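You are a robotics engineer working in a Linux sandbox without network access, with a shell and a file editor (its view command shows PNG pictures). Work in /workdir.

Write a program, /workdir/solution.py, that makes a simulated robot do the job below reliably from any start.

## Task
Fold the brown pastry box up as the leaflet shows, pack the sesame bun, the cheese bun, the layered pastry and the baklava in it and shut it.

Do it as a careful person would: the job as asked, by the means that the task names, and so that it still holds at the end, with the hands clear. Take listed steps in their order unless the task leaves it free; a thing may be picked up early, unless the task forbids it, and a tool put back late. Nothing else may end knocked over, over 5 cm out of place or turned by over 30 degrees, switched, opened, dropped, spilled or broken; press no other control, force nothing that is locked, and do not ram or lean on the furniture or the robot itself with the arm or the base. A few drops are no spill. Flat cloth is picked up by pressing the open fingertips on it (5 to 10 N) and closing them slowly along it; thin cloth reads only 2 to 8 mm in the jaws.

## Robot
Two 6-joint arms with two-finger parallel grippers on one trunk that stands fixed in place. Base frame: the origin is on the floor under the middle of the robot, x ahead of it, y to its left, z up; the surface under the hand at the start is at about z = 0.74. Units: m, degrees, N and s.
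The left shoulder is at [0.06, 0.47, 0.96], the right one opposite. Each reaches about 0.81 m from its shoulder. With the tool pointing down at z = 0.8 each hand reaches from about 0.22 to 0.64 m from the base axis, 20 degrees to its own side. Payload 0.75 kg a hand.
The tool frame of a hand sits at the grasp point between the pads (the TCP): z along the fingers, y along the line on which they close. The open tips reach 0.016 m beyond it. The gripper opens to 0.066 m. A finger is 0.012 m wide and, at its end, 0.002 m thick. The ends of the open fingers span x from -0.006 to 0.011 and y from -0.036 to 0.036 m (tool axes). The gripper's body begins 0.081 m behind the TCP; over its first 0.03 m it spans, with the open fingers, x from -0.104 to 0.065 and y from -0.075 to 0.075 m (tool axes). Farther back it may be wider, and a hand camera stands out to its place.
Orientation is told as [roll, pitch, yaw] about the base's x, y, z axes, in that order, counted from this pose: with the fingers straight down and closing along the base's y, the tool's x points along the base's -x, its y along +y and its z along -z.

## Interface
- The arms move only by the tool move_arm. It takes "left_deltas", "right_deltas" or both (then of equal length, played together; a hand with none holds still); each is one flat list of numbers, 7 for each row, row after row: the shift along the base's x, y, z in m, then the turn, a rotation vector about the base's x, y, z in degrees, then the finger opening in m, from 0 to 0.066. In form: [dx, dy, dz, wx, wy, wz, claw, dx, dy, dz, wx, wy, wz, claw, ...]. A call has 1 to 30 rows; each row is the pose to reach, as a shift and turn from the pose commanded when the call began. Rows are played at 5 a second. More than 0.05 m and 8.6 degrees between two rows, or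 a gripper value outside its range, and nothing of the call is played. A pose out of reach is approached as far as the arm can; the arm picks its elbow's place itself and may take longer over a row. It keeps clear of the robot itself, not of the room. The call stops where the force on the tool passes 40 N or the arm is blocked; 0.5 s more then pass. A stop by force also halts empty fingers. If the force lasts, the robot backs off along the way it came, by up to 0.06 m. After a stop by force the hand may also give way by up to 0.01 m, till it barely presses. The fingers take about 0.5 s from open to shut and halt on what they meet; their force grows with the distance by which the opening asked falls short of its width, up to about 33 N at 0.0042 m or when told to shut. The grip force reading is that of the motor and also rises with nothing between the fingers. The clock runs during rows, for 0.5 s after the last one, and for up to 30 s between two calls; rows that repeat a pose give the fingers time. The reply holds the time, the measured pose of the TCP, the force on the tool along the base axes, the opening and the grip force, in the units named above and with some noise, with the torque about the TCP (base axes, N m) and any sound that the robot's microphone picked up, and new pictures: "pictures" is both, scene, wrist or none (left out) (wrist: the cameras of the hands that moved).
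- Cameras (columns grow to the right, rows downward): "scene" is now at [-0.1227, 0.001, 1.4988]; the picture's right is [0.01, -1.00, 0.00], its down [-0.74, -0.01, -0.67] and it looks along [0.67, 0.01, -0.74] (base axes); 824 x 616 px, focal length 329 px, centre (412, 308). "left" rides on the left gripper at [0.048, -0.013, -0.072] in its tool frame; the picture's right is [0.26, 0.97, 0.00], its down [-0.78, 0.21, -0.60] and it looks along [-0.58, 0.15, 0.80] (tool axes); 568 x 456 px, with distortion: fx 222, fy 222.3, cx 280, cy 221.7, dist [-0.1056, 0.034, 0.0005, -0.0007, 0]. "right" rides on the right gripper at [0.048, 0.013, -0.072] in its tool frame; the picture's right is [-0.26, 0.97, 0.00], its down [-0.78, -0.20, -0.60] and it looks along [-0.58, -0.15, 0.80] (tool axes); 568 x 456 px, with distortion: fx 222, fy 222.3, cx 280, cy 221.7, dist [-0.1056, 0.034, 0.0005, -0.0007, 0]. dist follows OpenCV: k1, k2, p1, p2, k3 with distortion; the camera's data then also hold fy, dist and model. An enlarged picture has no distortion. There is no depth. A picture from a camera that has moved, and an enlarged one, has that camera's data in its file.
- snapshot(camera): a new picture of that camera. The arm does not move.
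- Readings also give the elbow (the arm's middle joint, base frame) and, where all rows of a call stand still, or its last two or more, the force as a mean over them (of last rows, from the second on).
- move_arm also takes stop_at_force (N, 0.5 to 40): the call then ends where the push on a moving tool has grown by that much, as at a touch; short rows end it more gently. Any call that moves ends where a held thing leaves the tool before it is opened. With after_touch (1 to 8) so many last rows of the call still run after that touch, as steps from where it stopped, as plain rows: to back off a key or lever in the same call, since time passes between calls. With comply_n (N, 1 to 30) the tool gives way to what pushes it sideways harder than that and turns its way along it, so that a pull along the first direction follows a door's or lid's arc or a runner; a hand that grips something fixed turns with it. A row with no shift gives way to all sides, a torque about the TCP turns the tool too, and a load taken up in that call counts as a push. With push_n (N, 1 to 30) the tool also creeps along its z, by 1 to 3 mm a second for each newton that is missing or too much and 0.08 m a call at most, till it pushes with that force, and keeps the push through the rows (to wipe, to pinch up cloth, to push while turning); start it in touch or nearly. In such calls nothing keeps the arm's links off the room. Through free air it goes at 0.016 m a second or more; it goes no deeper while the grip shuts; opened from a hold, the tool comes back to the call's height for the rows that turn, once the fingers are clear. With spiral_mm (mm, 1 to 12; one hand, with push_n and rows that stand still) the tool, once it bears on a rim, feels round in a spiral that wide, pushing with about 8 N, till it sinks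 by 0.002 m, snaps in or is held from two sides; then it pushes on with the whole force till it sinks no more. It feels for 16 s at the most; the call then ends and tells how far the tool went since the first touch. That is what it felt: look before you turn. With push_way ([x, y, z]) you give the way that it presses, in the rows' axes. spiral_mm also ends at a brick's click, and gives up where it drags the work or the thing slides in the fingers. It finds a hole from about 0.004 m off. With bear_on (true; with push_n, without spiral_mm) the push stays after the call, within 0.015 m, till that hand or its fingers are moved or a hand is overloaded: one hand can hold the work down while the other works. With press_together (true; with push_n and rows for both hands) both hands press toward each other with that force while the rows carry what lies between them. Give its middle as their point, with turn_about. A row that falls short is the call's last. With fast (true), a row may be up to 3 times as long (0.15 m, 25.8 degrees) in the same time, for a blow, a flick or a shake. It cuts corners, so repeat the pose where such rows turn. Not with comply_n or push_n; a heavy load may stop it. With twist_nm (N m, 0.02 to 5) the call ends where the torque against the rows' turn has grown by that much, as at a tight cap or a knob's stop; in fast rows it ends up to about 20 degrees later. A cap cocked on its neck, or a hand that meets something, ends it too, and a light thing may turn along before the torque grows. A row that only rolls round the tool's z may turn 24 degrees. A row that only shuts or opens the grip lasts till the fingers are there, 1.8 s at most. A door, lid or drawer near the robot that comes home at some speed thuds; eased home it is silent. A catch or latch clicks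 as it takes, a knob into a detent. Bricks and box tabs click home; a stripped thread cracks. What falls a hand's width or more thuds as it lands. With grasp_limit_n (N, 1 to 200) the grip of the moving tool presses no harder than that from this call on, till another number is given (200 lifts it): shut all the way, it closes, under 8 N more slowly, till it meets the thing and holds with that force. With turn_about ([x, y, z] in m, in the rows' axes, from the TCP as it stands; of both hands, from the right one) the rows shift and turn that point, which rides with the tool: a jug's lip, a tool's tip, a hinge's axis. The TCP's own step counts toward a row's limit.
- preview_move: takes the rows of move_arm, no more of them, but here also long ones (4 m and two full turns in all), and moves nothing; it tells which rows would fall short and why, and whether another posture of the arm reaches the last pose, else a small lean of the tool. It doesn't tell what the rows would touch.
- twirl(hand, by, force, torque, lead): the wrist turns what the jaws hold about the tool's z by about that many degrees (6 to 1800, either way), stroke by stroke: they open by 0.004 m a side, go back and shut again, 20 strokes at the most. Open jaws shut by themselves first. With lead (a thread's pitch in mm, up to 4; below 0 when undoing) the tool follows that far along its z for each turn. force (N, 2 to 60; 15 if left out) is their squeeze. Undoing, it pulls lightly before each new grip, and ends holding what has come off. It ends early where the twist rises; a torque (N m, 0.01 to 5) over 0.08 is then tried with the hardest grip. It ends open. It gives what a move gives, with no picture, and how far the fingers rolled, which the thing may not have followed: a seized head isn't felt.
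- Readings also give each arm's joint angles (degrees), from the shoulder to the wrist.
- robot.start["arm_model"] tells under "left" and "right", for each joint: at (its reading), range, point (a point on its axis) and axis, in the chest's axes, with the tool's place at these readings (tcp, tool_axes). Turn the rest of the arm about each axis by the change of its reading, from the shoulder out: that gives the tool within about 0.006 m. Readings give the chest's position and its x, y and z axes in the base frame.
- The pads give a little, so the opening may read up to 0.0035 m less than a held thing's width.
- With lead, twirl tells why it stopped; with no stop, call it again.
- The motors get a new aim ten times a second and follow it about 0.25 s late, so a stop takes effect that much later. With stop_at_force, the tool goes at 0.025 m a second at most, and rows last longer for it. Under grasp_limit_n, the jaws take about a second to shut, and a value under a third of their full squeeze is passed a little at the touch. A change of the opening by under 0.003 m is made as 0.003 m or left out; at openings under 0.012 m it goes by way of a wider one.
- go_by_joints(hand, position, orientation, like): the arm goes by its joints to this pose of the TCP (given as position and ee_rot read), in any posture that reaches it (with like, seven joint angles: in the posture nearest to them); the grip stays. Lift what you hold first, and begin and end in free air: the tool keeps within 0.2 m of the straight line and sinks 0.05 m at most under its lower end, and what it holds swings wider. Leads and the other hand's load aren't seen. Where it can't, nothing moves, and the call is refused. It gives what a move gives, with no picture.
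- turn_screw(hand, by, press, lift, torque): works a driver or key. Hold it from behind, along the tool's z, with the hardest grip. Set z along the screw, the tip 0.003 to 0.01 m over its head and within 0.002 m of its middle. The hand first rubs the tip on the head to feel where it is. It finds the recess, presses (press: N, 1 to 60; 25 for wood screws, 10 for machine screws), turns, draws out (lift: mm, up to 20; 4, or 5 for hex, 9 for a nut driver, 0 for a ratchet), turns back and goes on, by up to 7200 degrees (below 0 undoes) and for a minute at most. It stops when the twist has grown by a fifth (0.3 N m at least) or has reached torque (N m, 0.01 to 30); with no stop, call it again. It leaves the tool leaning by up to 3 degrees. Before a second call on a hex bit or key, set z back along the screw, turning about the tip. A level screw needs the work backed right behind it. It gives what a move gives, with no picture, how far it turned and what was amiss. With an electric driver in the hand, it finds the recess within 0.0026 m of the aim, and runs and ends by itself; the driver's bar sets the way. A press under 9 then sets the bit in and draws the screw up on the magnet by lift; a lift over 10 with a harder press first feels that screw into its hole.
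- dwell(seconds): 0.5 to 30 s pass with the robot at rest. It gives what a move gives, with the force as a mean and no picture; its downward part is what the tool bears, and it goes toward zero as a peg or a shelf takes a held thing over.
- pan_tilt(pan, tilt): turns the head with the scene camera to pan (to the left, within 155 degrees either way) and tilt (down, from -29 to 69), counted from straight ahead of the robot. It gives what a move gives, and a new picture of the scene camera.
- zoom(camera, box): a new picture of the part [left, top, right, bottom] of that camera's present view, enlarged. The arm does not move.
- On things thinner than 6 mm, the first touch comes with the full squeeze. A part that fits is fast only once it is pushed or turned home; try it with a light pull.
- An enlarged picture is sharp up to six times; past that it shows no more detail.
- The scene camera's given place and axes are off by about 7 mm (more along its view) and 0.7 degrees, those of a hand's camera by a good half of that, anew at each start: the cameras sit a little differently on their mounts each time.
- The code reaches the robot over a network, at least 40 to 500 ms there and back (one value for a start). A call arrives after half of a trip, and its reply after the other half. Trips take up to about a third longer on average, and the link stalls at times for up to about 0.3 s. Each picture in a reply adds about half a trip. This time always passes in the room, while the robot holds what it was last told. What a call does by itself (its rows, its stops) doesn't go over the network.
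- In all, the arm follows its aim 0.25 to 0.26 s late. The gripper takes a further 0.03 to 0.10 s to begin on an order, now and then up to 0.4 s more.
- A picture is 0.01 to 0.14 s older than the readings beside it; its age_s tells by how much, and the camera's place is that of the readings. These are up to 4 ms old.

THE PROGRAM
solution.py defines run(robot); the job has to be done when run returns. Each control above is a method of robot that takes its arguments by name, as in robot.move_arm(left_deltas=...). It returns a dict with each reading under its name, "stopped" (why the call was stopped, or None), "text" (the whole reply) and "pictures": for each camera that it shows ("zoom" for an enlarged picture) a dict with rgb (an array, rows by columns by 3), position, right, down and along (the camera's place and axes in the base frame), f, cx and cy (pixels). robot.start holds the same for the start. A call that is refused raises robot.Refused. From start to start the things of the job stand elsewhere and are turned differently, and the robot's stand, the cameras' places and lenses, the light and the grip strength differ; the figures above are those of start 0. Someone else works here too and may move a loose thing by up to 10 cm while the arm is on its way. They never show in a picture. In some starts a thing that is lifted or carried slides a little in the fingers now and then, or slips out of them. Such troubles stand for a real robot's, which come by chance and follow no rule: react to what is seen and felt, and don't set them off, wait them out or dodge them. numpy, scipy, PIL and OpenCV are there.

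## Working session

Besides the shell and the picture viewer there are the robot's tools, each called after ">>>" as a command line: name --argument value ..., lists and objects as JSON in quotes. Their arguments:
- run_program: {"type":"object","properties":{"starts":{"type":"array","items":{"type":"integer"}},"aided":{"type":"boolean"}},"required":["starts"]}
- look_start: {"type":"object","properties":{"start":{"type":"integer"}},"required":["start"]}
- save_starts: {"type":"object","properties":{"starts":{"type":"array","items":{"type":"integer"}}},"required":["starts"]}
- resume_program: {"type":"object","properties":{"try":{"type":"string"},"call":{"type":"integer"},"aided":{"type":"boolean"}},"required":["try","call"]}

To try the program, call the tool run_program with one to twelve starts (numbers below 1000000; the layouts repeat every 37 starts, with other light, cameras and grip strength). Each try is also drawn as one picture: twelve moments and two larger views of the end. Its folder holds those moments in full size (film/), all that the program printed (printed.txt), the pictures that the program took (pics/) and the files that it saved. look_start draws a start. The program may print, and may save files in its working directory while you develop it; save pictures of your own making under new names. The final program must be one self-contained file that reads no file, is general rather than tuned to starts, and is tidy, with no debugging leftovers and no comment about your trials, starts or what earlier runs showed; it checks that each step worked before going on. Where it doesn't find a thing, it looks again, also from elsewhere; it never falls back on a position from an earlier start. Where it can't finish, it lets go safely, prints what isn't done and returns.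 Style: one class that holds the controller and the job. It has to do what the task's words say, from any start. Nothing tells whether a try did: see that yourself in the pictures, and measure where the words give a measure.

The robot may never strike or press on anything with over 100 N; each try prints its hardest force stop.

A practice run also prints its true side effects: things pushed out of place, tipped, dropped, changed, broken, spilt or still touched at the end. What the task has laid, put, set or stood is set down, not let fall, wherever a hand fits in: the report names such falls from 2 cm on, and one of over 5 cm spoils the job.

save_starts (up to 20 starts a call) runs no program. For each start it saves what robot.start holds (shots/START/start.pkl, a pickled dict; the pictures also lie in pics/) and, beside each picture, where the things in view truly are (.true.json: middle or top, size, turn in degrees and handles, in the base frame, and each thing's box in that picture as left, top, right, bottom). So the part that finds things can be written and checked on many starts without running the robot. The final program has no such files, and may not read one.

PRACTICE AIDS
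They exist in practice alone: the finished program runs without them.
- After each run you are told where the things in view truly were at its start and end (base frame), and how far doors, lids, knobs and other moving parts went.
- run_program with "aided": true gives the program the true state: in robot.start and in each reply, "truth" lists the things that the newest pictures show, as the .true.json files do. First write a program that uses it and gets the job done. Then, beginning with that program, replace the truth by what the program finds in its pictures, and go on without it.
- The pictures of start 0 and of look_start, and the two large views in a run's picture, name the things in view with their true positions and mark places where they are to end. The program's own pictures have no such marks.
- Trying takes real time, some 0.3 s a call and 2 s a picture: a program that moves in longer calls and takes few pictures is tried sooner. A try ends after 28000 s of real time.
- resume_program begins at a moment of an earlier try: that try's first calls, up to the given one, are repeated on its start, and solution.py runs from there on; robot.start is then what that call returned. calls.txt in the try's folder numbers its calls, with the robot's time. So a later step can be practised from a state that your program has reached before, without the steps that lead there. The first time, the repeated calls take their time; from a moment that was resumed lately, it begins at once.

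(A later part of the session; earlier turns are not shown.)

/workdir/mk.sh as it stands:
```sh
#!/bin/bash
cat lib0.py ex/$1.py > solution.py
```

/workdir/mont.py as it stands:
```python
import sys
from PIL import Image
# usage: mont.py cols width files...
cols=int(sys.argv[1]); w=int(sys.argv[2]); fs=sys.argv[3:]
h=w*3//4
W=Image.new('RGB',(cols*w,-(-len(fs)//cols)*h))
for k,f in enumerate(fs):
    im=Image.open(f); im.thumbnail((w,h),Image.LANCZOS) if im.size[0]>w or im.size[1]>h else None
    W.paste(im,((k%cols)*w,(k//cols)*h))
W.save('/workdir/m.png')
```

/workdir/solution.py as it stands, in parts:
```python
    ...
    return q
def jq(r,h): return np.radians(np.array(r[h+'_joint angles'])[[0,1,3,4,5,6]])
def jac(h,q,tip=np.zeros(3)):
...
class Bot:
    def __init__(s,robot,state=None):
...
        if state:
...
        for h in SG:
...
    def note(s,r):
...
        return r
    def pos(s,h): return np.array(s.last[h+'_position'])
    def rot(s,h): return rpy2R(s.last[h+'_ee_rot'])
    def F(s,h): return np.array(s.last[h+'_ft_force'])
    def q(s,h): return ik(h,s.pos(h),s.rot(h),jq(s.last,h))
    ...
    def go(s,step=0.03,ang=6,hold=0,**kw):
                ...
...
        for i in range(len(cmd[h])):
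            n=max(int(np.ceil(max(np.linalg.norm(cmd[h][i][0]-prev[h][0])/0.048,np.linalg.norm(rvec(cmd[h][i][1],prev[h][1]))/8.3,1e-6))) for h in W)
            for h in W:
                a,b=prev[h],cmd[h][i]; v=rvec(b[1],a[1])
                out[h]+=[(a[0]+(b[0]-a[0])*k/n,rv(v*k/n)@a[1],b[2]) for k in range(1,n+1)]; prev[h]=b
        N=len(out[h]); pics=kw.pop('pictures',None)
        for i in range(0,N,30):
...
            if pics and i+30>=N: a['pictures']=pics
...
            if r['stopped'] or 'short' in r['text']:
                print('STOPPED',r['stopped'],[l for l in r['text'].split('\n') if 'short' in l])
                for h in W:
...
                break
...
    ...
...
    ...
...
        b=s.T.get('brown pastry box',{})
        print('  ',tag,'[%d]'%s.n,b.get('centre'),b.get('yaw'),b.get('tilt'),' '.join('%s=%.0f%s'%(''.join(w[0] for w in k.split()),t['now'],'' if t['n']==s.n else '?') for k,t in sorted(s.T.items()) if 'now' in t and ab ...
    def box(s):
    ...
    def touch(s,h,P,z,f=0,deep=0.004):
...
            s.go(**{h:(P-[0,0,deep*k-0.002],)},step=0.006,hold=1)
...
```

View /workdir/m.png

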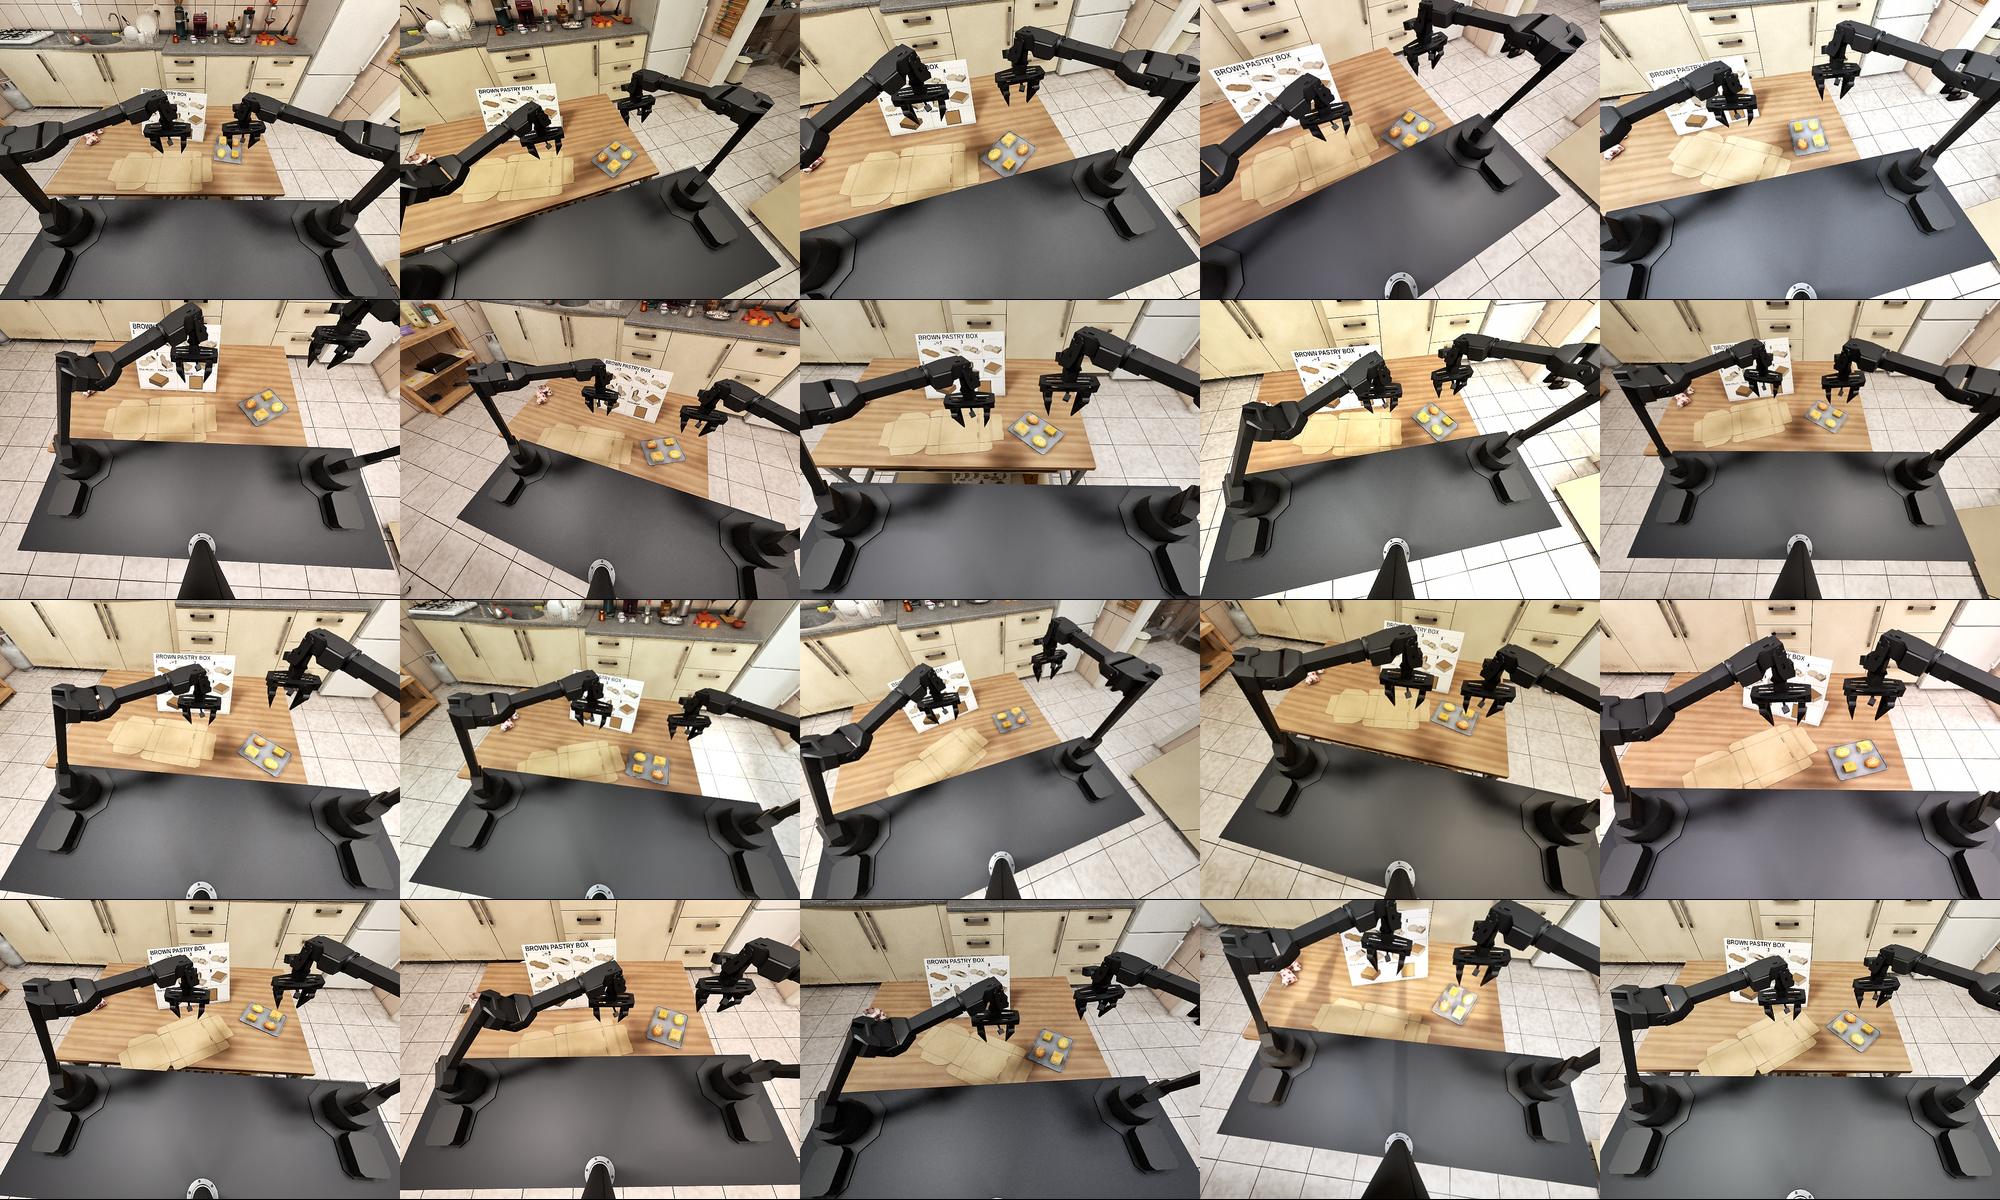

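```bash
cd /workdir && cat > lib1.py <<'EOF'
import numpy as np, json, time, pickle, base64, builtins
from scipy.spatial.transform import Rotation as Rot
def print(*a):
    with open('log.txt','a') as f: builtins.print(*a,file=f)
np.set_printoptions(precision=4,suppress=True,linewidth=200)
R0=np.diag([-1.,1.,-1.]); SG={'left':-1,'right':1}; L,R_='left','right'
X,Y,Z=np.eye(3)
def V(*a): return np.array(a,float)
def cs(a): a=np.radians(a); return np.cos(a),np.sin(a)
def rpy2R(r): return Rot.from_euler('xyz',r,degrees=True).as_matrix()@R0
def rv(v): return Rot.from_rotvec(np.radians(v)).as_matrix()
def rvec(A,B): return Rot.from_matrix(A@B.T).as_rotvec(degrees=True)
def unit(v): v=np.asarray(v,float); return v/np.linalg.norm(v)
def frame(z,y):
    z=unit(z); y=np.asarray(y,float); y=unit(y-z*(y@z)); return np.column_stack([np.cross(y,z),y,z])
def Rz(a): c,s=np.cos(a),np.sin(a); return np.array([[c,-s,0],[s,c,0],[0,0,1.]])
def Ry(a): c,s=np.cos(a),np.sin(a); return np.array([[c,0,s],[0,1.,0],[-s,0,c]])
def Rx(a): c,s=np.cos(a),np.sin(a); return np.array([[1.,0,0],[0,c,-s],[0,s,c]])
LIM=np.radians([[-175,175],[-104,70],[2,178],[-175,175],[-105,126],[-175,175]])
def fk(h,q):
    s=SG[h]; A=Rz(s*q[0]); R=A@Ry(q[1]+q[2])@Rz(s*q[3])@Ry(q[4])@Rz(s*q[5])
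    return np.array([0.06,-0.47*s,0.96])+A@(Ry(q[1])@[0.06,0,0.3]+Ry(q[1]+q[2])@[0,0,0.3])+R[:,2]*0.1997,R
def ik(h,p,R,near=None):
    s=SG[h]; w=np.array(p)-R[:,2]*0.1997-[0.06,-0.47*s,0.96]
    az=np.arctan2(w[1],w[0]); r=np.hypot(w[0],w[1]); d=np.hypot(r,w[2]); a=np.hypot(0.06,0.3); o=np.arctan2(0.06,0.3)
    if d>a+0.3: return None
    el=np.arccos((d*d-a*a-0.09)/(0.6*a)); up=np.arctan2(r,w[2])-np.arctan2(0.3*np.sin(el),a+0.3*np.cos(el))
    M=(Rz(az)@Ry(up+el)).T@R
    q5=np.arccos(np.clip(M[2,2],-1,1)); q4=np.arctan2(M[1,2],M[0,2]); q6=np.arctan2(M[2,1],-M[2,0])
    q=np.array([s*az,up-o,el+o,s*q4,q5,s*q6])
    if near is not None:
        alt=q+[0,0,0,np.pi,-2*q5,np.pi]
        C=[near+(c-near+np.pi)%(2*np.pi)-np.pi for c in (q,alt)]
        q=min(C,key=lambda c:np.abs(c-near).sum())
    return q
def jq(r,h): return np.radians(np.array(r[h+'_joint angles'])[[0,1,3,4,5,6]])
def jac(h,q,tip=np.zeros(3)):
    s=SG[h]; A=Rz(s*q[0]); S=np.array([0.06,-0.47*s,0.96]); E=S+A@Ry(q[1])@[0.06,0,0.3]; Fm=A@Ry(q[1]+q[2]); W=E+Fm[:,2]*0.3
    G=Fm@Rz(s*q[3]); R=G@Ry(q[4])@Rz(s*q[5]); P=W+R[:,2]*0.1997+R@tip
    ax=[np.array([0,0,s*1.]),A[:,1],A[:,1],s*Fm[:,2],G[:,1],s*R[:,2]]; pt=[S,S,E,W,W,W]
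    return np.array([np.cross(a,P-o) for a,o in zip(ax,pt)]).T
DEAD=np.radians([0.25,0.6,0.46,0.14,0.14,0.33]); SAG=np.radians([0,2.5,1.75,5.5,4.5,0]); KJ=np.array([70.,250,200,60,90,10])
def sag(h,q): return SAG*-jac(h,q,np.array([-0.01,0,-0.12]))[2]
TIP=0.015; O=np.zeros(3)
class Hand:
    pass
class Bot:
    def __init__(s,robot,state=None):
        s.r=robot; s.last={}; s.T={}; s.n=0; s.note(robot.start); s.H={}
        if state:
            d=pickle.loads(base64.b64decode(state)); s.n=d.pop('n')
            for h,v in d.pop('H').items(): s.H[h]=Hand(); s.H[h].__dict__.update(v)
            s.__dict__.update(d); s.note(robot.start); return
        for h in SG:
            a=s.H[h]=Hand(); q=s.q(h); a.cp,a.cR=fk(h,q-sag(h,q))[0],R0.copy(); a.dir=np.zeros(6); a.f=O; a.side=0; a.off=O
            a.g=s.last[h+'_grip_width']; a.R=s.rot(h); a.p=s.at(h)
    def mark(s,name):
        d={k:v for k,v in s.__dict__.items() if k not in('r','last','H')}; d['H']={h:dict(a.__dict__) for h,a in s.H.items()}
        open('state_%s.txt'%name,'w').write('%d %s'%(s.n,base64.b64encode(pickle.dumps(d)).decode())); print('=====',name,'call',s.n,'t',s.last['t'])
    def call(s,name,**kw): s.n+=1; return s.note(getattr(s.r,name)(**kw))
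    def note(s,r):
        s.last.update({k:v for k,v in r.items() if k!='truth'})
        for t in r.get('truth') or []: s.T[t['name'].replace('brown pastry box ','')]={**t,'n':s.n}
        return r
    def pos(s,h): return np.array(s.last[h+'_position'])
    def rot(s,h): return rpy2R(s.last[h+'_ee_rot'])
    def F(s,h): return np.array(s.last[h+'_ft_force'])
    def q(s,h): return ik(h,s.pos(h),s.rot(h),jq(s.last,h))
    def pt(s,h,g): return V(0.003,s.H[h].side*g/2,TIP)
    def finger(s,h,side):
        a=s.H[h]; a.p=a.p+a.R[:,1]*(side-a.side)*a.g/2; a.side=side
    def at(s,h): return s.pos(h)+s.rot(h)@s.pt(h,s.last[h+'_grip_width'])+s.H[h].off
    def go(s,step=0.03,ang=6,hold=0,**kw):
        W={h:kw.pop(h) for h in SG if h in kw}
        W={h:[w] if isinstance(w,tuple) else w for h,w in W.items()}
        rows={h:[] for h in W}; cur={h:(s.H[h].p,s.H[h].R,s.H[h].g,s.H[h].f) for h in W}
        for k in range(max(len(w) for w in W.values())):
            nxt={};n=1
            for h in W:
                w=W[h][min(k,len(W[h])-1)]; w=tuple(w)+(None,)*(4-len(w))
                nxt[h]=tuple(c if x is None else np.array(x,float) for c,x in zip(cur[h],w))
                n=max(n,int(np.ceil(np.linalg.norm(nxt[h][0]-cur[h][0])/step-1e-9)),int(np.ceil(np.linalg.norm(rvec(nxt[h][1],cur[h][1]))/ang-1e-9)))
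            for h in W:
                a,b=cur[h],nxt[h]; v=rvec(b[1],a[1])
                rows[h]+=[(a[0]*(1-t)+b[0]*t,rv(v*t)@a[1],a[2]*(1-t)+b[2]*t,a[3]*(1-t)+b[3]*t) for t in np.arange(1,n+1)/n]
            cur=nxt
        cmd={}
        for h in W:
            a=s.H[h]; rows[h]+=[rows[h][-1]]*hold
            q0=ik(h,a.p-a.off-a.R@s.pt(h,a.g),a.R,jq(s.last,h)); cmd[h]=[]
            for p,R,g,f in rows[h]:
                q=ik(h,p-a.off-R@s.pt(h,g),R,q0)
                assert q is not None and (q>LIM[:,0]).all() and (q<LIM[:,1]).all(),(h,p,R[:,2],None if q is None else np.degrees(q))
                a.dir=np.clip(a.dir+(q-q0)/np.radians(0.25),-1,1); q0=q
                cmd[h].append((*fk(h,q-sag(h,q)+DEAD*a.dir+jac(h,q,s.pt(h,g)).T@f/KJ),g))
            a.p,a.R,a.g,a.f=rows[h][-1]
        prev={h:(s.H[h].cp,s.H[h].cR) for h in W}; out={h:[] for h in W}
        for i in range(len(cmd[h])):
            n=max(int(np.ceil(max(np.linalg.norm(cmd[h][i][0]-prev[h][0])/0.048,np.linalg.norm(rvec(cmd[h][i][1],prev[h][1]))/8.3,1e-6))) for h in W)
            for h in W:
                a,b=prev[h],cmd[h][i]; v=rvec(b[1],a[1])
                out[h]+=[(a[0]+(b[0]-a[0])*k/n,rv(v*k/n)@a[1],b[2]) for k in range(1,n+1)]; prev[h]=b
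        N=len(out[h]); pics=kw.pop('pictures',None)
        for i in range(0,N,30):
            a={h+'_deltas':[float(x) for p,R,g in out[h][i:i+30] for x in [*(p-s.H[h].cp),*rvec(R,s.H[h].cR),min(0.066,max(0,g))]] for h in W}
            if pics and i+30>=N: a['pictures']=pics
            r=s.call('move_arm',**a,**kw)
            for h in W: s.H[h].cp,s.H[h].cR=out[h][i:i+30][-1][:2]
            if r['stopped'] or 'short' in r['text']:
                print('STOPPED',r['stopped'],[l for l in r['text'].split('\n') if 'short' in l])
                for h in W:
                    a=s.H[h]; q=s.q(h); a.cp,a.cR=fk(h,q-sag(h,q)); a.p,a.R,a.f=s.at(h),s.rot(h),O
                break
            snd=[l for l in r['text'].split('\n') if 'sound' in l.lower() or 'click' in l.lower()]
            if snd: print('SOUND',snd)
        return r
    def show(s,tag='',hs=SG):
        for h in hs:
            a=s.H[h]; print(f'[{s.n}]',tag,h[0],'B',np.round(s.B(s.at(h))*1000).astype(int),'err',np.round(s.A.T@(s.at(h)-a.p)*1000,1),'F',s.F(h),'g',s.last[h+'_grip_width'],'q',np.round(np.degrees(jq(s.last,h))).astype(int))
    def zoomat(s,P,w):
        c=s.cam; d=np.array(P)-c['position']; z=d@c['along']
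        u=c['cx']+c['f']*(d@c['right'])/z; v=c['cy']+c['f']*(d@c['down'])/z; a=c['f']*w/z/2
        return s.call('zoom',camera='scene',box=[int(u-a),int(v-a*.75),int(u+a),int(v+a*.75)])
    def head(s,pan=15,tilt=55):
        c=s.call('pan_tilt',pan=pan,tilt=tilt)['pictures']['scene']; s.cam={k:np.array(v) for k,v in c.items() if k in('position','right','down','along','f','cx','cy')}; s.box()
    def peek(s,tag='',y=0,w=0.45):
        s.zoomat(s.W(0,y,0.03),w); s.box(); s.angles(tag)
    def angles(s,tag=''):
        b=s.T.get('brown pastry box',{})
        print('  ',tag,'[%d]'%s.n,b.get('centre'),b.get('yaw'),b.get('tilt'),' '.join('%s=%.0f%s'%(''.join(w[0] for w in k.split()),t['now'],'' if t['n']==s.n else '?') for k,t in sorted(s.T.items()) if 'now' in t and abs(t['now'])>0.9))
    def box(s):
        b=s.T['brown pastry box']; c=np.array(b['centre']); s.c=V(c[0],c[1],0.74); s.A=Rz(np.radians(b['yaw'])); s.yaw=b['yaw']
    def ang(s,k): return s.T[k]['now']
    def W(s,x,y,z=0): return s.c+s.A@[x,y,z]
    def B(s,p): return s.A.T@(p-s.c)
    def tool(s,lx,ly,close):
        return s.A@frame([-np.tan(np.radians(lx)),-np.tan(np.radians(ly)),-1],close)
    def touch(s,h,P,z,f=0,deep=0.004):
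        a=s.H[h]; P=V(P[0],P[1],z); s.go(**{h:(P+[0,0,0.012],None,None,O)},step=0.02)
        for k in range(6):
            s.go(**{h:(P-[0,0,deep*k-0.002],)},step=0.006,hold=1)
            if s.at(h)[2]-a.p[2]>0.0025: break
        d=z-s.at(h)[2]; a.off=a.off+[0,0,d]; a.p=a.p+[0,0,d]
        s.go(**{h:(s.at(h),None,None,[0,0,-f])},hold=1); s.show('touch k=%d off=%.1f'%(k,a.off[2]*1000),[h])
    def rise(s,h,z=0.12):
        a=s.H[h]; s.go(**{h:[(None,None,None,O),(V(*a.p[:2],0.74+z),)]})
    def wait(s,t): s.call('dwell',seconds=t)
EOF
cat > st1.py <<'EOF'
class Job(Bot):
    def hold(s,h,x,y,lx,ly,close,f=25,z=0.003):
        s.finger(h,0); s.go(**{h:[(V(*s.W(x,y)[:2],max(s.H[h].p[2],0.74+0.09)),s.tool(lx,ly,close),0.0,O),(s.W(x,y,0.03),)]}); s.touch(h,s.W(x,y),0.74+z,f)
    def drag(s,h,d,f=10,mu=0.5):
        a=s.H[h]; d=V(*d,0); g=a.p+d; u=unit(d)
        s.go(**{h:[(None,None,None,mu*f*u-f*Z),(g,),(None,None,None,-f*Z)]},step=0.01,hold=1); s.show('drag',[h])
    def side(s,e,y=0.0,lean=12,N=16,top=128):
        name='right side' if e>0 else 'left side'; a=s.H[L]
        s.finger(L,-e); R=s.tool(e*lean,6,-X)
        s.go(left=[(s.W(e*0.15,y,0.1),R,0.066,O)])
        hf=s.H[R_].f
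        for t in range(4):
            s.go(left=(s.W(e*0.15,y,0.02),None,None,O))
            s.touch(L,s.W(e*0.15,y),0.74,1.5)
            s.go(left=[(s.W(e*0.139,y),),(None,None,None,s.A@[-e*N/2,0,-1.5]),(None,None,None,s.A@[-e*N,0,-1.5])],right=[(None,),(None,None,None,hf+s.A@[e*N/6,0,0]),(None,None,None,hf+s.A@[e*N/3,0,0])],hold=1,step=0.004); s.show('edge',[L])
            p=a.p=s.at(L)
            s.go(left=[(p+s.A@[e*0.054*(cs(t)[0]-1),0,0.054*cs(t)[1]],None,None,s.A@[-e*(N-max(0,t-20)/20*(N-7)),0,0]) for t in range(5,41,5)],pictures='wrist'); s.show('lift',[L]); s.box(); s.angles()
            if s.ang(name)>20: break
            s.go(left=(s.W(e*0.15,y,0.03),None,None,O),right=(None,None,None,hf))
        def arc(t): c,n=cs(t); return (s.W(e*(0.0865+0.046*c),y,0.0015+0.046*n),None,max(0.025,0.066-(t-40)*0.001),s.A@[-e*2*n,0,2*c])
        s.go(left=[arc(t) for t in np.linspace(50,top,11)],right=(None,None,None,hf),hold=15,pictures='wrist'); s.show('over',[L]); s.angles()
        s.go(left=[arc(t)[:3]+(O,) for t in (110,95,80,65)]+[(s.W(e*0.125,y,0.1),)])
    def ear(s,e,f,lx=0,ly=0,top=165):
        th=s.ang('right side' if e>0 else 'left side'); c,n=cs(th)
        u=V(e*c,0,n); nn=V(-e*n,0,c); Hh=V(e*0.0865,f*0.0884,0.0015)
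        s.finger(L,0); R=s.tool(lx,ly,-X)
        def at(t):
            c,n=cs(t); d=c*f*Y+n*nn; m=n*f*Y-c*nn
            return s.W(*(Hh+0.052*u+0.036*d+0.013*m))+R[:,2]*0.024
        p=at(-25); s.go(left=[(V(*p[:2],0.84),R,0.0,O),(p,)])
        s.go(left=[(at(t),) for t in np.linspace(-10,top,14)],hold=12,pictures='wrist'); s.show('ear',[L]); s.angles('held')
        s.go(left=[(at(t),) for t in np.linspace(top,100,4)]); s.rise(L,0.1)
EOF
cat > mk.py <<'EOF'
import sys,glob
# mk.py EXP [RUN STAGE]
parts=['lib1.py','st1.py','ex/%s.py'%sys.argv[1]]; st='None'
if len(sys.argv)>2:
    d=glob.glob('runs/%s*'%sys.argv[2])[0]; n,b=open('%s/state_%s.txt'%(d,sys.argv[3])).read().split(); st=repr(b); print('resume',d,'call',n)
open('solution.py','w').write('STATE=%s\n'%st+''.join(open(p).read() for p in parts))
EOF
cat > lg.sh <<'EOF'
#!/bin/bash
d=$(ls -d /workdir/runs/* | tail -1); echo $d; cut -c1-${2:-170} $d/log.txt | grep -Ev "${1:-touch}"
EOF
chmod +x lg.sh
cat > ex/b1.py <<'EOF'
def run(robot):
    b=Job(robot); b.head()
    b.hold(R_,-0.05,0.0,-15,-32,X,f=28)
    b.side(1,y=0.03); b.peek('far')
    b.go(right=(None,None,None,-10*Z)); b.drag(R_,[0.025,0]); b.peek('dragged')
    b.rise(R_,0.03); b.mark('near')
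    b.hold(R_,0.03,-0.04,-18,-36,X,f=28); b.peek()
    b.side(-1,y=-0.03); b.peek('near')
    b.go(right=(None,None,None,-10*Z)); b.drag(R_,[-0.06,0]); b.peek('dragged')
    b.rise(R_,0.1); b.mark('ears')
    b.hold(R_,0,-0.18,-5,-40,X,f=25); b.peek()
    b.ear(1,1); b.peek('ear')
    b.ear(-1,1); b.peek('ear')
    b.ear(-1,-1,0,10); b.peek('ear')
    b.ear(1,-1,-10,18); b.peek('ear')
    b.rise(R_,0.1); b.mark('front')
EOF
python3 mk.py b1
```

```text
(no output)
```

>>> run_program --starts '[0]' --aided true

```text
start 0: the program crashed; ended at 20 s after 20 calls; force stops 0; side effects: none; picture: runs/018_start0/film.png
truly, at the start (base frame, m): brown pastry box middle [0.399, 0.134, 0.741], turned 0.0 degrees; sesame bun middle [0.601, -0.232, 0.759], turned 80.0 degrees; brown pastry box inside top [0.399, 0.135, 0.743], turned 0.0 degrees; cheese bun middle [0.514, -0.133, 0.759], turned 80.0 degrees; layered pastry middle [0.616, -0.151, 0.757], turned 80.0 degrees; baklava middle [0.499, -0.214, 0.756], turned 80.0 degrees; brown pastry box left side middle [0.286, 0.133, 0.741], turned to 0.0 degrees (shut 90.0, open 0.0); brown pastry box inner wall middle [0.401, -0.044, 0.741], turned to -0.0 degrees (shut 90.0, open 0.0); brown pastry box left front ear middle [0.287, 0.015, 0.741], turned to -0.0 degrees (shut 90.0, open 0.0); brown pastry box wall top middle [0.401, -0.014, 0.741], turned to -0.0 degrees (shut 90.0, open 0.0); brown pastry box front wall middle [0.4, 0.015, 0.741], turned to -0.0 degrees (shut 90.0, open 0.0); brown pastry box left back ear middle [0.286, 0.25, 0.741], turned to 0.0 degrees (shut 90.0, open 0.0); pastry pan middle [0.558, -0.183, 0.744], turned 80.0 degrees; brown pastry box back wall middle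 [0.399, 0.252, 0.741], turned to -0.0 degrees (shut 90.0, open 0.0); brown pastry box right front ear middle [0.513, 0.017, 0.741], turned to -0.0 degrees (shut 90.0, open 0.0); brown pastry box right side middle [0.513, 0.135, 0.741], turned to 0.0 degrees (shut 90.0, open 0.0)
truly, at the end (base frame, m): brown pastry box middle [0.399, 0.134, 0.741], turned 0.0 degrees; sesame bun middle [0.601, -0.232, 0.759], turned 80.0 degrees; brown pastry box inside top [0.399, 0.135, 0.743], turned 0.0 degrees; cheese bun middle [0.514, -0.133, 0.759], turned 80.0 degrees; layered pastry middle [0.616, -0.151, 0.757], turned 80.0 degrees; baklava middle [0.499, -0.214, 0.756], turned 80.0 degrees; brown pastry box left side middle [0.286, 0.133, 0.741], turned to 0.0 degrees (shut 90.0, open 0.0); brown pastry box left front ear middle [0.287, 0.015, 0.741], turned to -0.0 degrees (shut 90.0, open 0.0); brown pastry box front wall middle [0.4, 0.015, 0.741], turned to -0.0 degrees (shut 90.0, open 0.0); brown pastry box wall top middle [0.401, -0.014, 0.741], turned to -0.0 degrees (shut 90.0, open 0.0); brown pastry box inner wall middle [0.401, -0.044, 0.741], turned to -0.0 degrees (shut 90.0, open 0.0); brown pastry box left back ear middle [0.286, 0.25, 0.741], turned to 0.0 degrees (shut 90.0, open 0.0); brown pastry box back wall middle [0.399, 0.252, 0.741], turned to -0.0 degrees (shut 90.0, open 0.0); brown pastry box right side middle [0.513, 0.135, 0.741], turned to 0.0 degrees (shut 90.0, open 0.0); brown pastry box right front ear middle [0.513, 0.017, 0.741], turned to -0.0 degrees (shut 90.0, open 0.0); brown pastry box right back ear middle [0.512, 0.252, 0.741], turned to 0.0 degrees (shut 90.0, open 0.0)
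truly, parts that move: brown pastry box left side turns from 90 (shut) to 0 (open) degrees: 0 at the start, 0 to 0 on the way, 0 at the end; brown pastry box inner wall turns from 90 (shut) to 0 (open) degrees: -0 at the start, -0 to -0 on the way, -0 at the end; brown pastry box left front ear turns from 90 (shut) to 0 (open) degrees: -0 at the start, -0 to -0 on the way, -0 at the end; brown pastry box wall top turns from 90 (shut) to 0 (open) degrees: -0 at the start, -0 to -0 on the way, -0 at the end; brown pastry box front wall turns from 90 (shut) to 0 (open) degrees: -0 at the start, -0 to -0 on the way, -0 at the end; brown pastry box left back ear turns from 90 (shut) to 0 (open) degrees: 0 at the start, 0 to 0 on the way, 0 at the end; brown pastry box back wall turns from 90 (shut) to 0 (open) degrees: -0 at the start, -0 to -0 on the way, -0 at the end; brown pastry box right front ear turns from 90 (shut) to 0 (open) degrees: -0 at the start, -0 to -0 on the way, -0 at the end
Traceback (most recent call last):
  File "solution.py", line 184, in run
    b.side(1,y=0.03); b.peek('far')
    ~~~~~~^^^^^^^^^^
  File "solution.py", line 163, in side
    s.go(left=[(s.W(e*0.139,y),),(None,None,None,s.A@[-e*N/2,0,-1.5]),(None,None,None,s.A@[-e*N,0,-1.5])],right=[(None,),(None,None,None,hf+s.A@[e*N/6,0,0]),(None,None,None,hf+s.A@[e*N/3,0,0])],hold=1,step=0.004); s.show('edge',[L])
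    ~~~~^^^^^^^^^^^^^^^^^^^^^^^^^^^^^^^^^^^^^^^^^^^^^^^^^^^^^^^^^^^^^^^^^^^^^^^^^^^^^^^^^^^^^^^^^^^^^^^^^^^^^^^^^^^^^^^^^^^^^^^^^^^^^^^^^^^^^^^^^^^^^^^^^^^^^^^^^^^^^^^^^^^^^^^^^^^^^^^^^^^^^^^^^^^^^^^^^^^^^^^^^^^^
  File "solution.py", line 94, in go
    assert q is not None and (q>LIM[:,0]).all() and (q<LIM[:,1]).all(),(h,p,R[:,2],None if q is None else np.degrees(q))
           ^^^^^^^^^^^^^^^^^^^^^^^^^^^^^^^^^^^^^^^^^^^^^^^^^^^^^^^^^^^
AssertionError: ('left', array([0.4968, 0.15  , 0.74  ]), array([-0.0123,  0.0174, -0.9998]), None)
```

```bash
cd /workdir; ./lg.sh xxx
```

```text
/workdir/runs/018_start0
STOPPED None ['right hand out of reach, approached as far as the arm can: row 15 (row 15: the arm would meet the other arm; short by 0.004 m and 1.0 degrees)']
STOPPED None ['right hand out of reach, approached as far as the arm can: row 1 (row 1: the arm would meet the other arm; short by 0.028 m and 1.0 degrees)']
STOPPED None ['right hand out of reach, approached as far as the arm can: row 1 (row 1: the arm would meet the other arm; short by 0.016 m and 1.0 degrees)']
STOPPED None ['right hand out of reach, approached as far as the arm can: row 1 (row 1: the arm would meet the other arm; short by 0.016 m and 1.0 degrees)']
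STOPPED None ['right hand out of reach, approached as far as the arm can: row 1 (row 1: the arm would meet the other arm; short by 0.016 m and 1.0 degrees)']
STOPPED None ['right hand out of reach, approached as far as the arm can: row 1 (row 1: the arm would meet the other arm; short by 0.016 m and 1.0 degrees)']
STOPPED None ['right hand out of reach, approached as far as the arm can: row 1 (row 1: the arm would meet the other arm; short by 0.016 m and 1.0 degrees)']
STOPPED None ['right hand out of reach, approached as far as the arm can: row 1 (row 1: the arm would meet the other arm; short by 0.016 m and 1.0 degrees)']
[10] touch k=5 off=-272.4 r B [-65 -47 -65] err [-24.5   2.4 -68.2] F [-1.9 -4.1  0.8] g 0.0 q [ 61  41  50   7  68 140]
STOPPED None ['left hand out of reach, approached as far as the arm can: row 1 (row 1: the arm would meet the other arm; short by 0.022 m and 5.0 degrees)']
STOPPED None ['left hand out of reach, approached as far as the arm can: row 1 (row 1: the arm would meet the other arm; short by 0.035 m and 1.0 degrees)']
STOPPED None ['left hand out of reach, approached as far as the arm can: row 1 (row 1: the arm would meet the other arm; short by 0.025 m and 1.0 degrees)']
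STOPPED None ['left hand out of reach, approached as far as the arm can: row 1 (row 1: the arm would meet the other arm; short by 0.013 m and 1.0 degrees)']
STOPPED None ['left hand out of reach, approached as far as the arm can: row 1 (row 1: the arm would meet the other arm; short by 0.013 m and 1.0 degrees)']
STOPPED None ['left hand out of reach, approached as far as the arm can: row 1 (row 1: the arm would meet the other arm; short by 0.012 m and 1.0 degrees)']
STOPPED None ['left hand out of reach, approached as far as the arm can: row 1 (row 1: the arm would meet the other arm; short by 0.012 m and 1.0 degrees)']
STOPPED None ['left hand out of reach, approached as far as the arm can: row 1 (row 1: the arm would meet the other arm; short by 0.013 m and 1.0 degrees)']
STOPPED None ['left hand out of reach, approached as far as the arm can: row 1 (row 1: the arm would meet the other arm; short by 0.013 m and 1.0 degrees)']
STOPPED None ['left hand out of reach, approached as far as the arm can: row 1 (row 1: the arm would meet the other arm; short by 0.005 m and 1.0 degrees)']
[20] touch k=5 off=-302.0 l B [-131  -62    0] err [0. 0. 0.] F [-0.4 -0.4  0.9] g 0.066 q [60 13 73  0 95 60]
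```

```bash
cd /workdir && python3 - <<'EOF'
s=open('lib1.py').read()
s=s.replace("""                print('STOPPED',r['stopped'],[l for l in r['text'].split('\\n') if 'short' in l])
""","""                print('STOPPED',r['stopped'],[l for l in r['text'].split('\\n') if 'short' in l])
                if 'stop_at_force' not in kw: s.show(); raise SystemExit
""")
s+='''    def park(s,*hs,R=None):
        s.go(**{h:[(V(*s.H[h].p[:2],max(0.9,s.H[h].p[2])),None,None,O),(V(0.33,-0.4*SG[h],0.96),R)] for h in hs},step=0.045,ang=8)
'''
open('lib1.py','w').write(s)
s=open('ex/b1.py').read()
s=s.replace("b.head()","b.park(L,R_); b.head()").replace("b.side(1,y=0.03); b.peek('far')","b.side(1,y=0.03); b.park(L); b.peek('far')").replace("b.side(-1,y=-0.03); b.peek","b.side(-1,y=-0.03); b.park(L); b.peek")
open('ex/b1.py','w').write(s)
EOF
python3 mk.py b1
```

```text
(no output)
```

>>> run_program --starts '[0]' --aided true

```text
start 0: the program ran to its end; ended at 143 s after 96 calls; force stops 1, the hardest at 86 N; side effects: pastry box inner is still touched; picture: runs/019_start0/film.png
truly, at the start (base frame, m): brown pastry box middle [0.399, 0.134, 0.741], turned 0.0 degrees; sesame bun middle [0.601, -0.232, 0.759], turned 80.0 degrees; brown pastry box inside top [0.399, 0.135, 0.743], turned 0.0 degrees; cheese bun middle [0.514, -0.133, 0.759], turned 80.0 degrees; layered pastry middle [0.616, -0.151, 0.757], turned 80.0 degrees; baklava middle [0.499, -0.214, 0.756], turned 80.0 degrees; brown pastry box left side middle [0.286, 0.133, 0.741], turned to 0.0 degrees (shut 90.0, open 0.0); brown pastry box inner wall middle [0.401, -0.044, 0.741], turned to -0.0 degrees (shut 90.0, open 0.0); brown pastry box left front ear middle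 [0.287, 0.015, 0.741], turned to -0.0 degrees (shut 90.0, open 0.0); brown pastry box wall top middle [0.401, -0.014, 0.741], turned to -0.0 degrees (shut 90.0, open 0.0); brown pastry box front wall middle [0.4, 0.015, 0.741], turned to -0.0 degrees (shut 90.0, open 0.0); brown pastry box left back ear middle [0.286, 0.25, 0.741], turned to 0.0 degrees (shut 90.0, open 0.0); pastry pan middle [0.558, -0.183, 0.744], turned 80.0 degrees; brown pastry box back wall middle [0.399, 0.252, 0.741], turned to -0.0 degrees (shut 90.0, open 0.0); brown pastry box right front ear middle [0.513, 0.017, 0.741], turned to -0.0 degrees (shut 90.0, open 0.0); brown pastry box right side middle [0.513, 0.135, 0.741], turned to 0.0 degrees (shut 90.0, open 0.0)
truly, at the end (base frame, m): brown pastry box middle [0.386, 0.144, 0.742], turned -7.0 degrees; sesame bun middle [0.601, -0.232, 0.759], turned 80.0 degrees; brown pastry box inside top [0.386, 0.145, 0.743], turned -7.0 degrees; cheese bun middle [0.514, -0.133, 0.759], turned 80.0 degrees; layered pastry middle [0.616, -0.151, 0.757], turned 80.0 degrees; baklava middle [0.499, -0.214, 0.756], turned 80.0 degrees; brown pastry box inner wall middle [0.364, -0.032, 0.741], turned to 0.1 degrees (shut 90.0, open 0.0); brown pastry box left back ear middle [0.289, 0.275, 0.742], turned to 0.0 degrees (shut 90.0, open 0.0); brown pastry box wall top middle [0.367, -0.003, 0.742], turned to -0.2 degrees (shut 90.0, open 0.0); brown pastry box front wall middle [0.371, 0.026, 0.742], turned to 0.3 degrees (shut 90.0, open 0.0); brown pastry box left side middle [0.274, 0.158, 0.742], turned to 0.1 degrees (shut 90.0, open 0.0); brown pastry box right front ear middle [0.465, 0.015, 0.767], turned to -0.8 degrees (shut 90.0,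 open 0.0); brown pastry box left lid wing middle [0.313, 0.39, 0.742], turned to 0.0 degrees (shut 90.0, open 0.0); brown pastry box left front ear middle [0.259, 0.041, 0.742], turned to 0.8 degrees (shut 90.0, open 0.0); brown pastry box back wall middle [0.401, 0.261, 0.742], turned to -1.1 degrees (shut 90.0, open 0.0); brown pastry box lid middle [0.415, 0.373, 0.741], turned to 0.8 degrees (shut 90.0, open 0.0)
truly, parts that move: brown pastry box left side turns from 90 (shut) to 0 (open) degrees: 0 at the start, 0 to 0.2 on the way, 0.1 at the end; brown pastry box inner wall turns from 90 (shut) to 0 (open) degrees: -0 at the start, -0 to 0.3 on the way, 0.1 at the end; brown pastry box left front ear turns from 90 (shut) to 0 (open) degrees: -0 at the start, -0 to 0.8 on the way, 0.8 at the end; brown pastry box wall top turns from 90 (shut) to 0 (open) degrees: -0 at the start, -0.2 to -0 on the way, -0.2 at the end; brown pastry box front wall turns from 90 (shut) to 0 (open) degrees: -0 at the start, -0 to 0.6 on the way, 0.3 at the end; brown pastry box left back ear turns from 90 (shut) to 0 (open) degrees: 0 at the start, 0 to 0.1 on the way, 0 at the end; brown pastry box back wall turns from 90 (shut) to 0 (open) degrees: -0 at the start, -2.8 to -0 on the way, -1.1 at the end; brown pastry box right front ear turns from 90 (shut) to 0 (open) degrees: -0 at the start, -0.8 to -0 on the way, -0.8 at the end
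```

```bash
cd /workdir; ./lg.sh xxx
```

```text
/workdir/runs/019_start0
[6] touch k=0 off=-8.1 r B [-51   5   2] err [-0.5  0.2 -1. ] F [-0.4 -0.5 26.6] g 0.0 q [ 64  58  60   3  27 155]
[13] touch k=2 off=0.5 l B [149  29   0] err [-0.2  0.   0.1] F [ 0.  -0.1  1.4] g 0.066 q [ 29  61  48  11  79 115]
[14] edge l B [140  31   0] err [0.7 1.1 0.1] F [18.5  0.8 -0.2] g 0.066 q [ 30  58  54  11  75 115]
[15] lift l B [106  16  26] err [-21.  -15.4  -9.3] F [ 6.6 -5.1 -1.3] g 0.066 q [ 32  53  59  12  78 116]
    [15] [0.399, 0.137, 0.741] 1.0 0 rs=9
[22] touch k=2 off=0.1 l B [155  33   0] err [0.  0.  0.1] F [-7.6  3.2  3.7] g 0.0657 q [ 28  61  49  11  78 114]
[23] edge l B [137  33   0] err [-2.   2.6 -0.1] F [13.9  3.7  1.3] g 0.066 q [ 29  57  56  11  75 115]
[24] lift l B [121  32  31] err [-3.2 -0.1 -3.8] F [12.8 -3.3 -0.8] g 0.066 q [ 30  51  62  12  76 115]
    [24] [0.399, 0.137, 0.741] 1.0 0 rs=48
[25] over l B [61 33 35] err [ 2.9  3.  -2.4] F [ 7.6 -2.  -1.7] g 0.0252 q [ 32  44  76  12  67 116]
    [25] [0.399, 0.138, 0.741] 1.0 0 rs=128
   far [28] [0.399, 0.138, 0.741] 1.0 0 rs=71
[30] drag r B [-28   2   2] err [-2.4  1.  -0.7] F [-1.7 -0.8 12.6] g 0.0 q [ 62  61  54   6  31 151]
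   dragged [31] [0.421, 0.14, 0.741] 2.0 0 rs=71
===== near call 32 t 51.4
[36] touch k=0 off=-12.7 r B [ 34 -41  -1] err [-0.8 -0.8 -4.3] F [-0.7  1.  26.3] g 0.0 q [ 52  62  54  21  28 129]
    [37] [0.421, 0.14, 0.741] 2.0 0 rs=71
[44] touch k=2 off=1.0 l B [-151  -30    0] err [-0.3  0.1  0.1] F [ 1.4 -2.2  1.2] g 0.0654 q [ 60  31 110 -16  29 165]
[45] edge l B [-135  -30    0] err [4.4 0.5 0.3] F [-17.2   2.6   4.3] g 0.066 q [ 58  32 108 -15  30 163]
[46] lift l B [-101  -22   36] err [21.2  7.7  1.4] F [ 0.3 -0.4 -2.8] g 0.0657 q [ 54  28 106 -13  34 158]
    [46] [0.423, 0.14, 0.741] 2.0 0 rs=71
[53] touch k=2 off=1.1 l B [-151  -28    0] err [-0.3  0.1  0. ] F [ 0.5 -1.6  2.6] g 0.0657 q [ 60  31 110 -16  29 165]
[54] edge l B [-135  -30    0] err [3.7 0.1 0.2] F [-20.7   2.5   7.6] g 0.066 q [ 58  32 108 -16  30 163]
[55] lift l B [-101  -22   36] err [21.4  7.6  1.1] F [-0.1 -0.1 -2.8] g 0.0657 q [ 53  28 106 -13  34 158]
    [55] [0.424, 0.14, 0.741] 2.0 0 rs=71
[62] touch k=2 off=0.8 l B [-151  -29    0] err [-0.3  0.2  0. ] F [ 1.2 -1.5  2.2] g 0.0654 q [ 60  31 110 -16  29 165]
[63] edge l B [-136  -30    0] err [ 3.4 -0.1  0. ] F [-18.8   0.2   4.2] g 0.066 q [ 58  32 108 -15  30 163]
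[64] lift l B [-101  -22   36] err [21.6  8.3  1.2] F [ 0.7  1.1 -2.3] g 0.0657 q [ 53  28 105 -13  35 158]
    [64] [0.424, 0.14, 0.741] 2.0 0 rs=71
[71] touch k=2 off=1.0 l B [-151  -29    0] err [-0.3  0.2  0.1] F [ 2.7 -2.6  1.2] g 0.0654 q [ 60  31 110 -16  29 165]
[72] edge l B [-134  -29    0] err [4.5 1.1 0.3] F [-20.2   1.6   5.2] g 0.066 q [ 57  32 108 -15  30 163]
[73] lift l B [-100  -21   36] err [21.8  7.9  1.4] F [-0.4  1.1 -3.3] g 0.0657 q [ 53  28 106 -13  35 158]
    [73] [0.426, 0.139, 0.741] 2.0 0 rs=71
[75] over l B [-55 -28  36] err [ 3.4  2.1 -1.4] F [-2.3  1.2  1.3] g 0.0255 q [ 50  32  99 -10  37 151]
    [75] [0.426, 0.139, 0.741] 2.0 0 rs=71
   near [78] [0.426, 0.139, 0.741] 2.0 0 rs=71
[80] drag r B [-33 -38  -1] err [-3.  -1.  -4.3] F [4.  5.8 4.7] g 0.0 q [ 57  54  69  20  20 133]
   dragged [81] [0.372, 0.145, 0.741] -4.0 0 rs=71
===== ears call 82 t 119.4
[89] touch k=3 off=-6.6 r B [   4 -178    3] err [ 0.1  0.3 -0.4] F [-1.2  1.8 22.8] g 0.0 q [ 47  39 106  92  21  57]
    [90] [0.373, 0.147, 0.742] -4.0 0 rs=71
[92] ear l B [102  92  41] err [18.7 35.1  7.1] F [-3.4 16.6 12.5] g 0.0 q [ 30  38  86  -2  56 120]
   held [92] [0.386, 0.143, 0.741] -7.0 0 rbe=6 rs=102
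   ear [95] [0.386, 0.143, 0.742] -7.0 0 bw=-1 l=1 rbe=4 rs=74
STOPPED stopped in row 12 (left hand): the force on the tool passed its limit at 86 N (the readings are from after the stop); the commanded pose is now the measured one [
[96]  l B [-140  117    1] err [-1.2  1.  50.1] F [-1.2 -0.1  8.9] g 0.0 q [ 43  18 137   0  25 127]
[96]  r B [   1 -179    4] err [ 2.  -0.8  0.5] F [-1.5 -2.5  3.1] g 0.0 q [ 47  39 106  91  21  58]
```

```bash
cd /workdir && ls runs/019_start0/pics/*.png | xargs -n1 basename | tr '\n' ' '; cd runs/019_start0/pics; f=$(ls *_left.png | tail -1); g=$(ls *_zoom.png | tail -1); h=$(ls *_left.png | sed -n 5p); i=$(ls *_left.png | sed -n 3p); cd /workdir; python3 mont.py 2 640 runs/019_start0/pics/$f runs/019_start0/pics/$g runs/019_start0/pics/$h runs/019_start0/pics/$i
```

```text
000_left.png 000_right.png 000_scene.png 002_scene.png 018_left.png 029_left.png 031_left.png 031_right.png 035_zoom.png 039_zoom.png 046_zoom.png 057_left.png 068_left.png 079_left.png 090_left.png 092_left.png 092_right.png 096_zoom.png 100_zoom.png 110_zoom.png 112_left.png 116_zoom.png 
```

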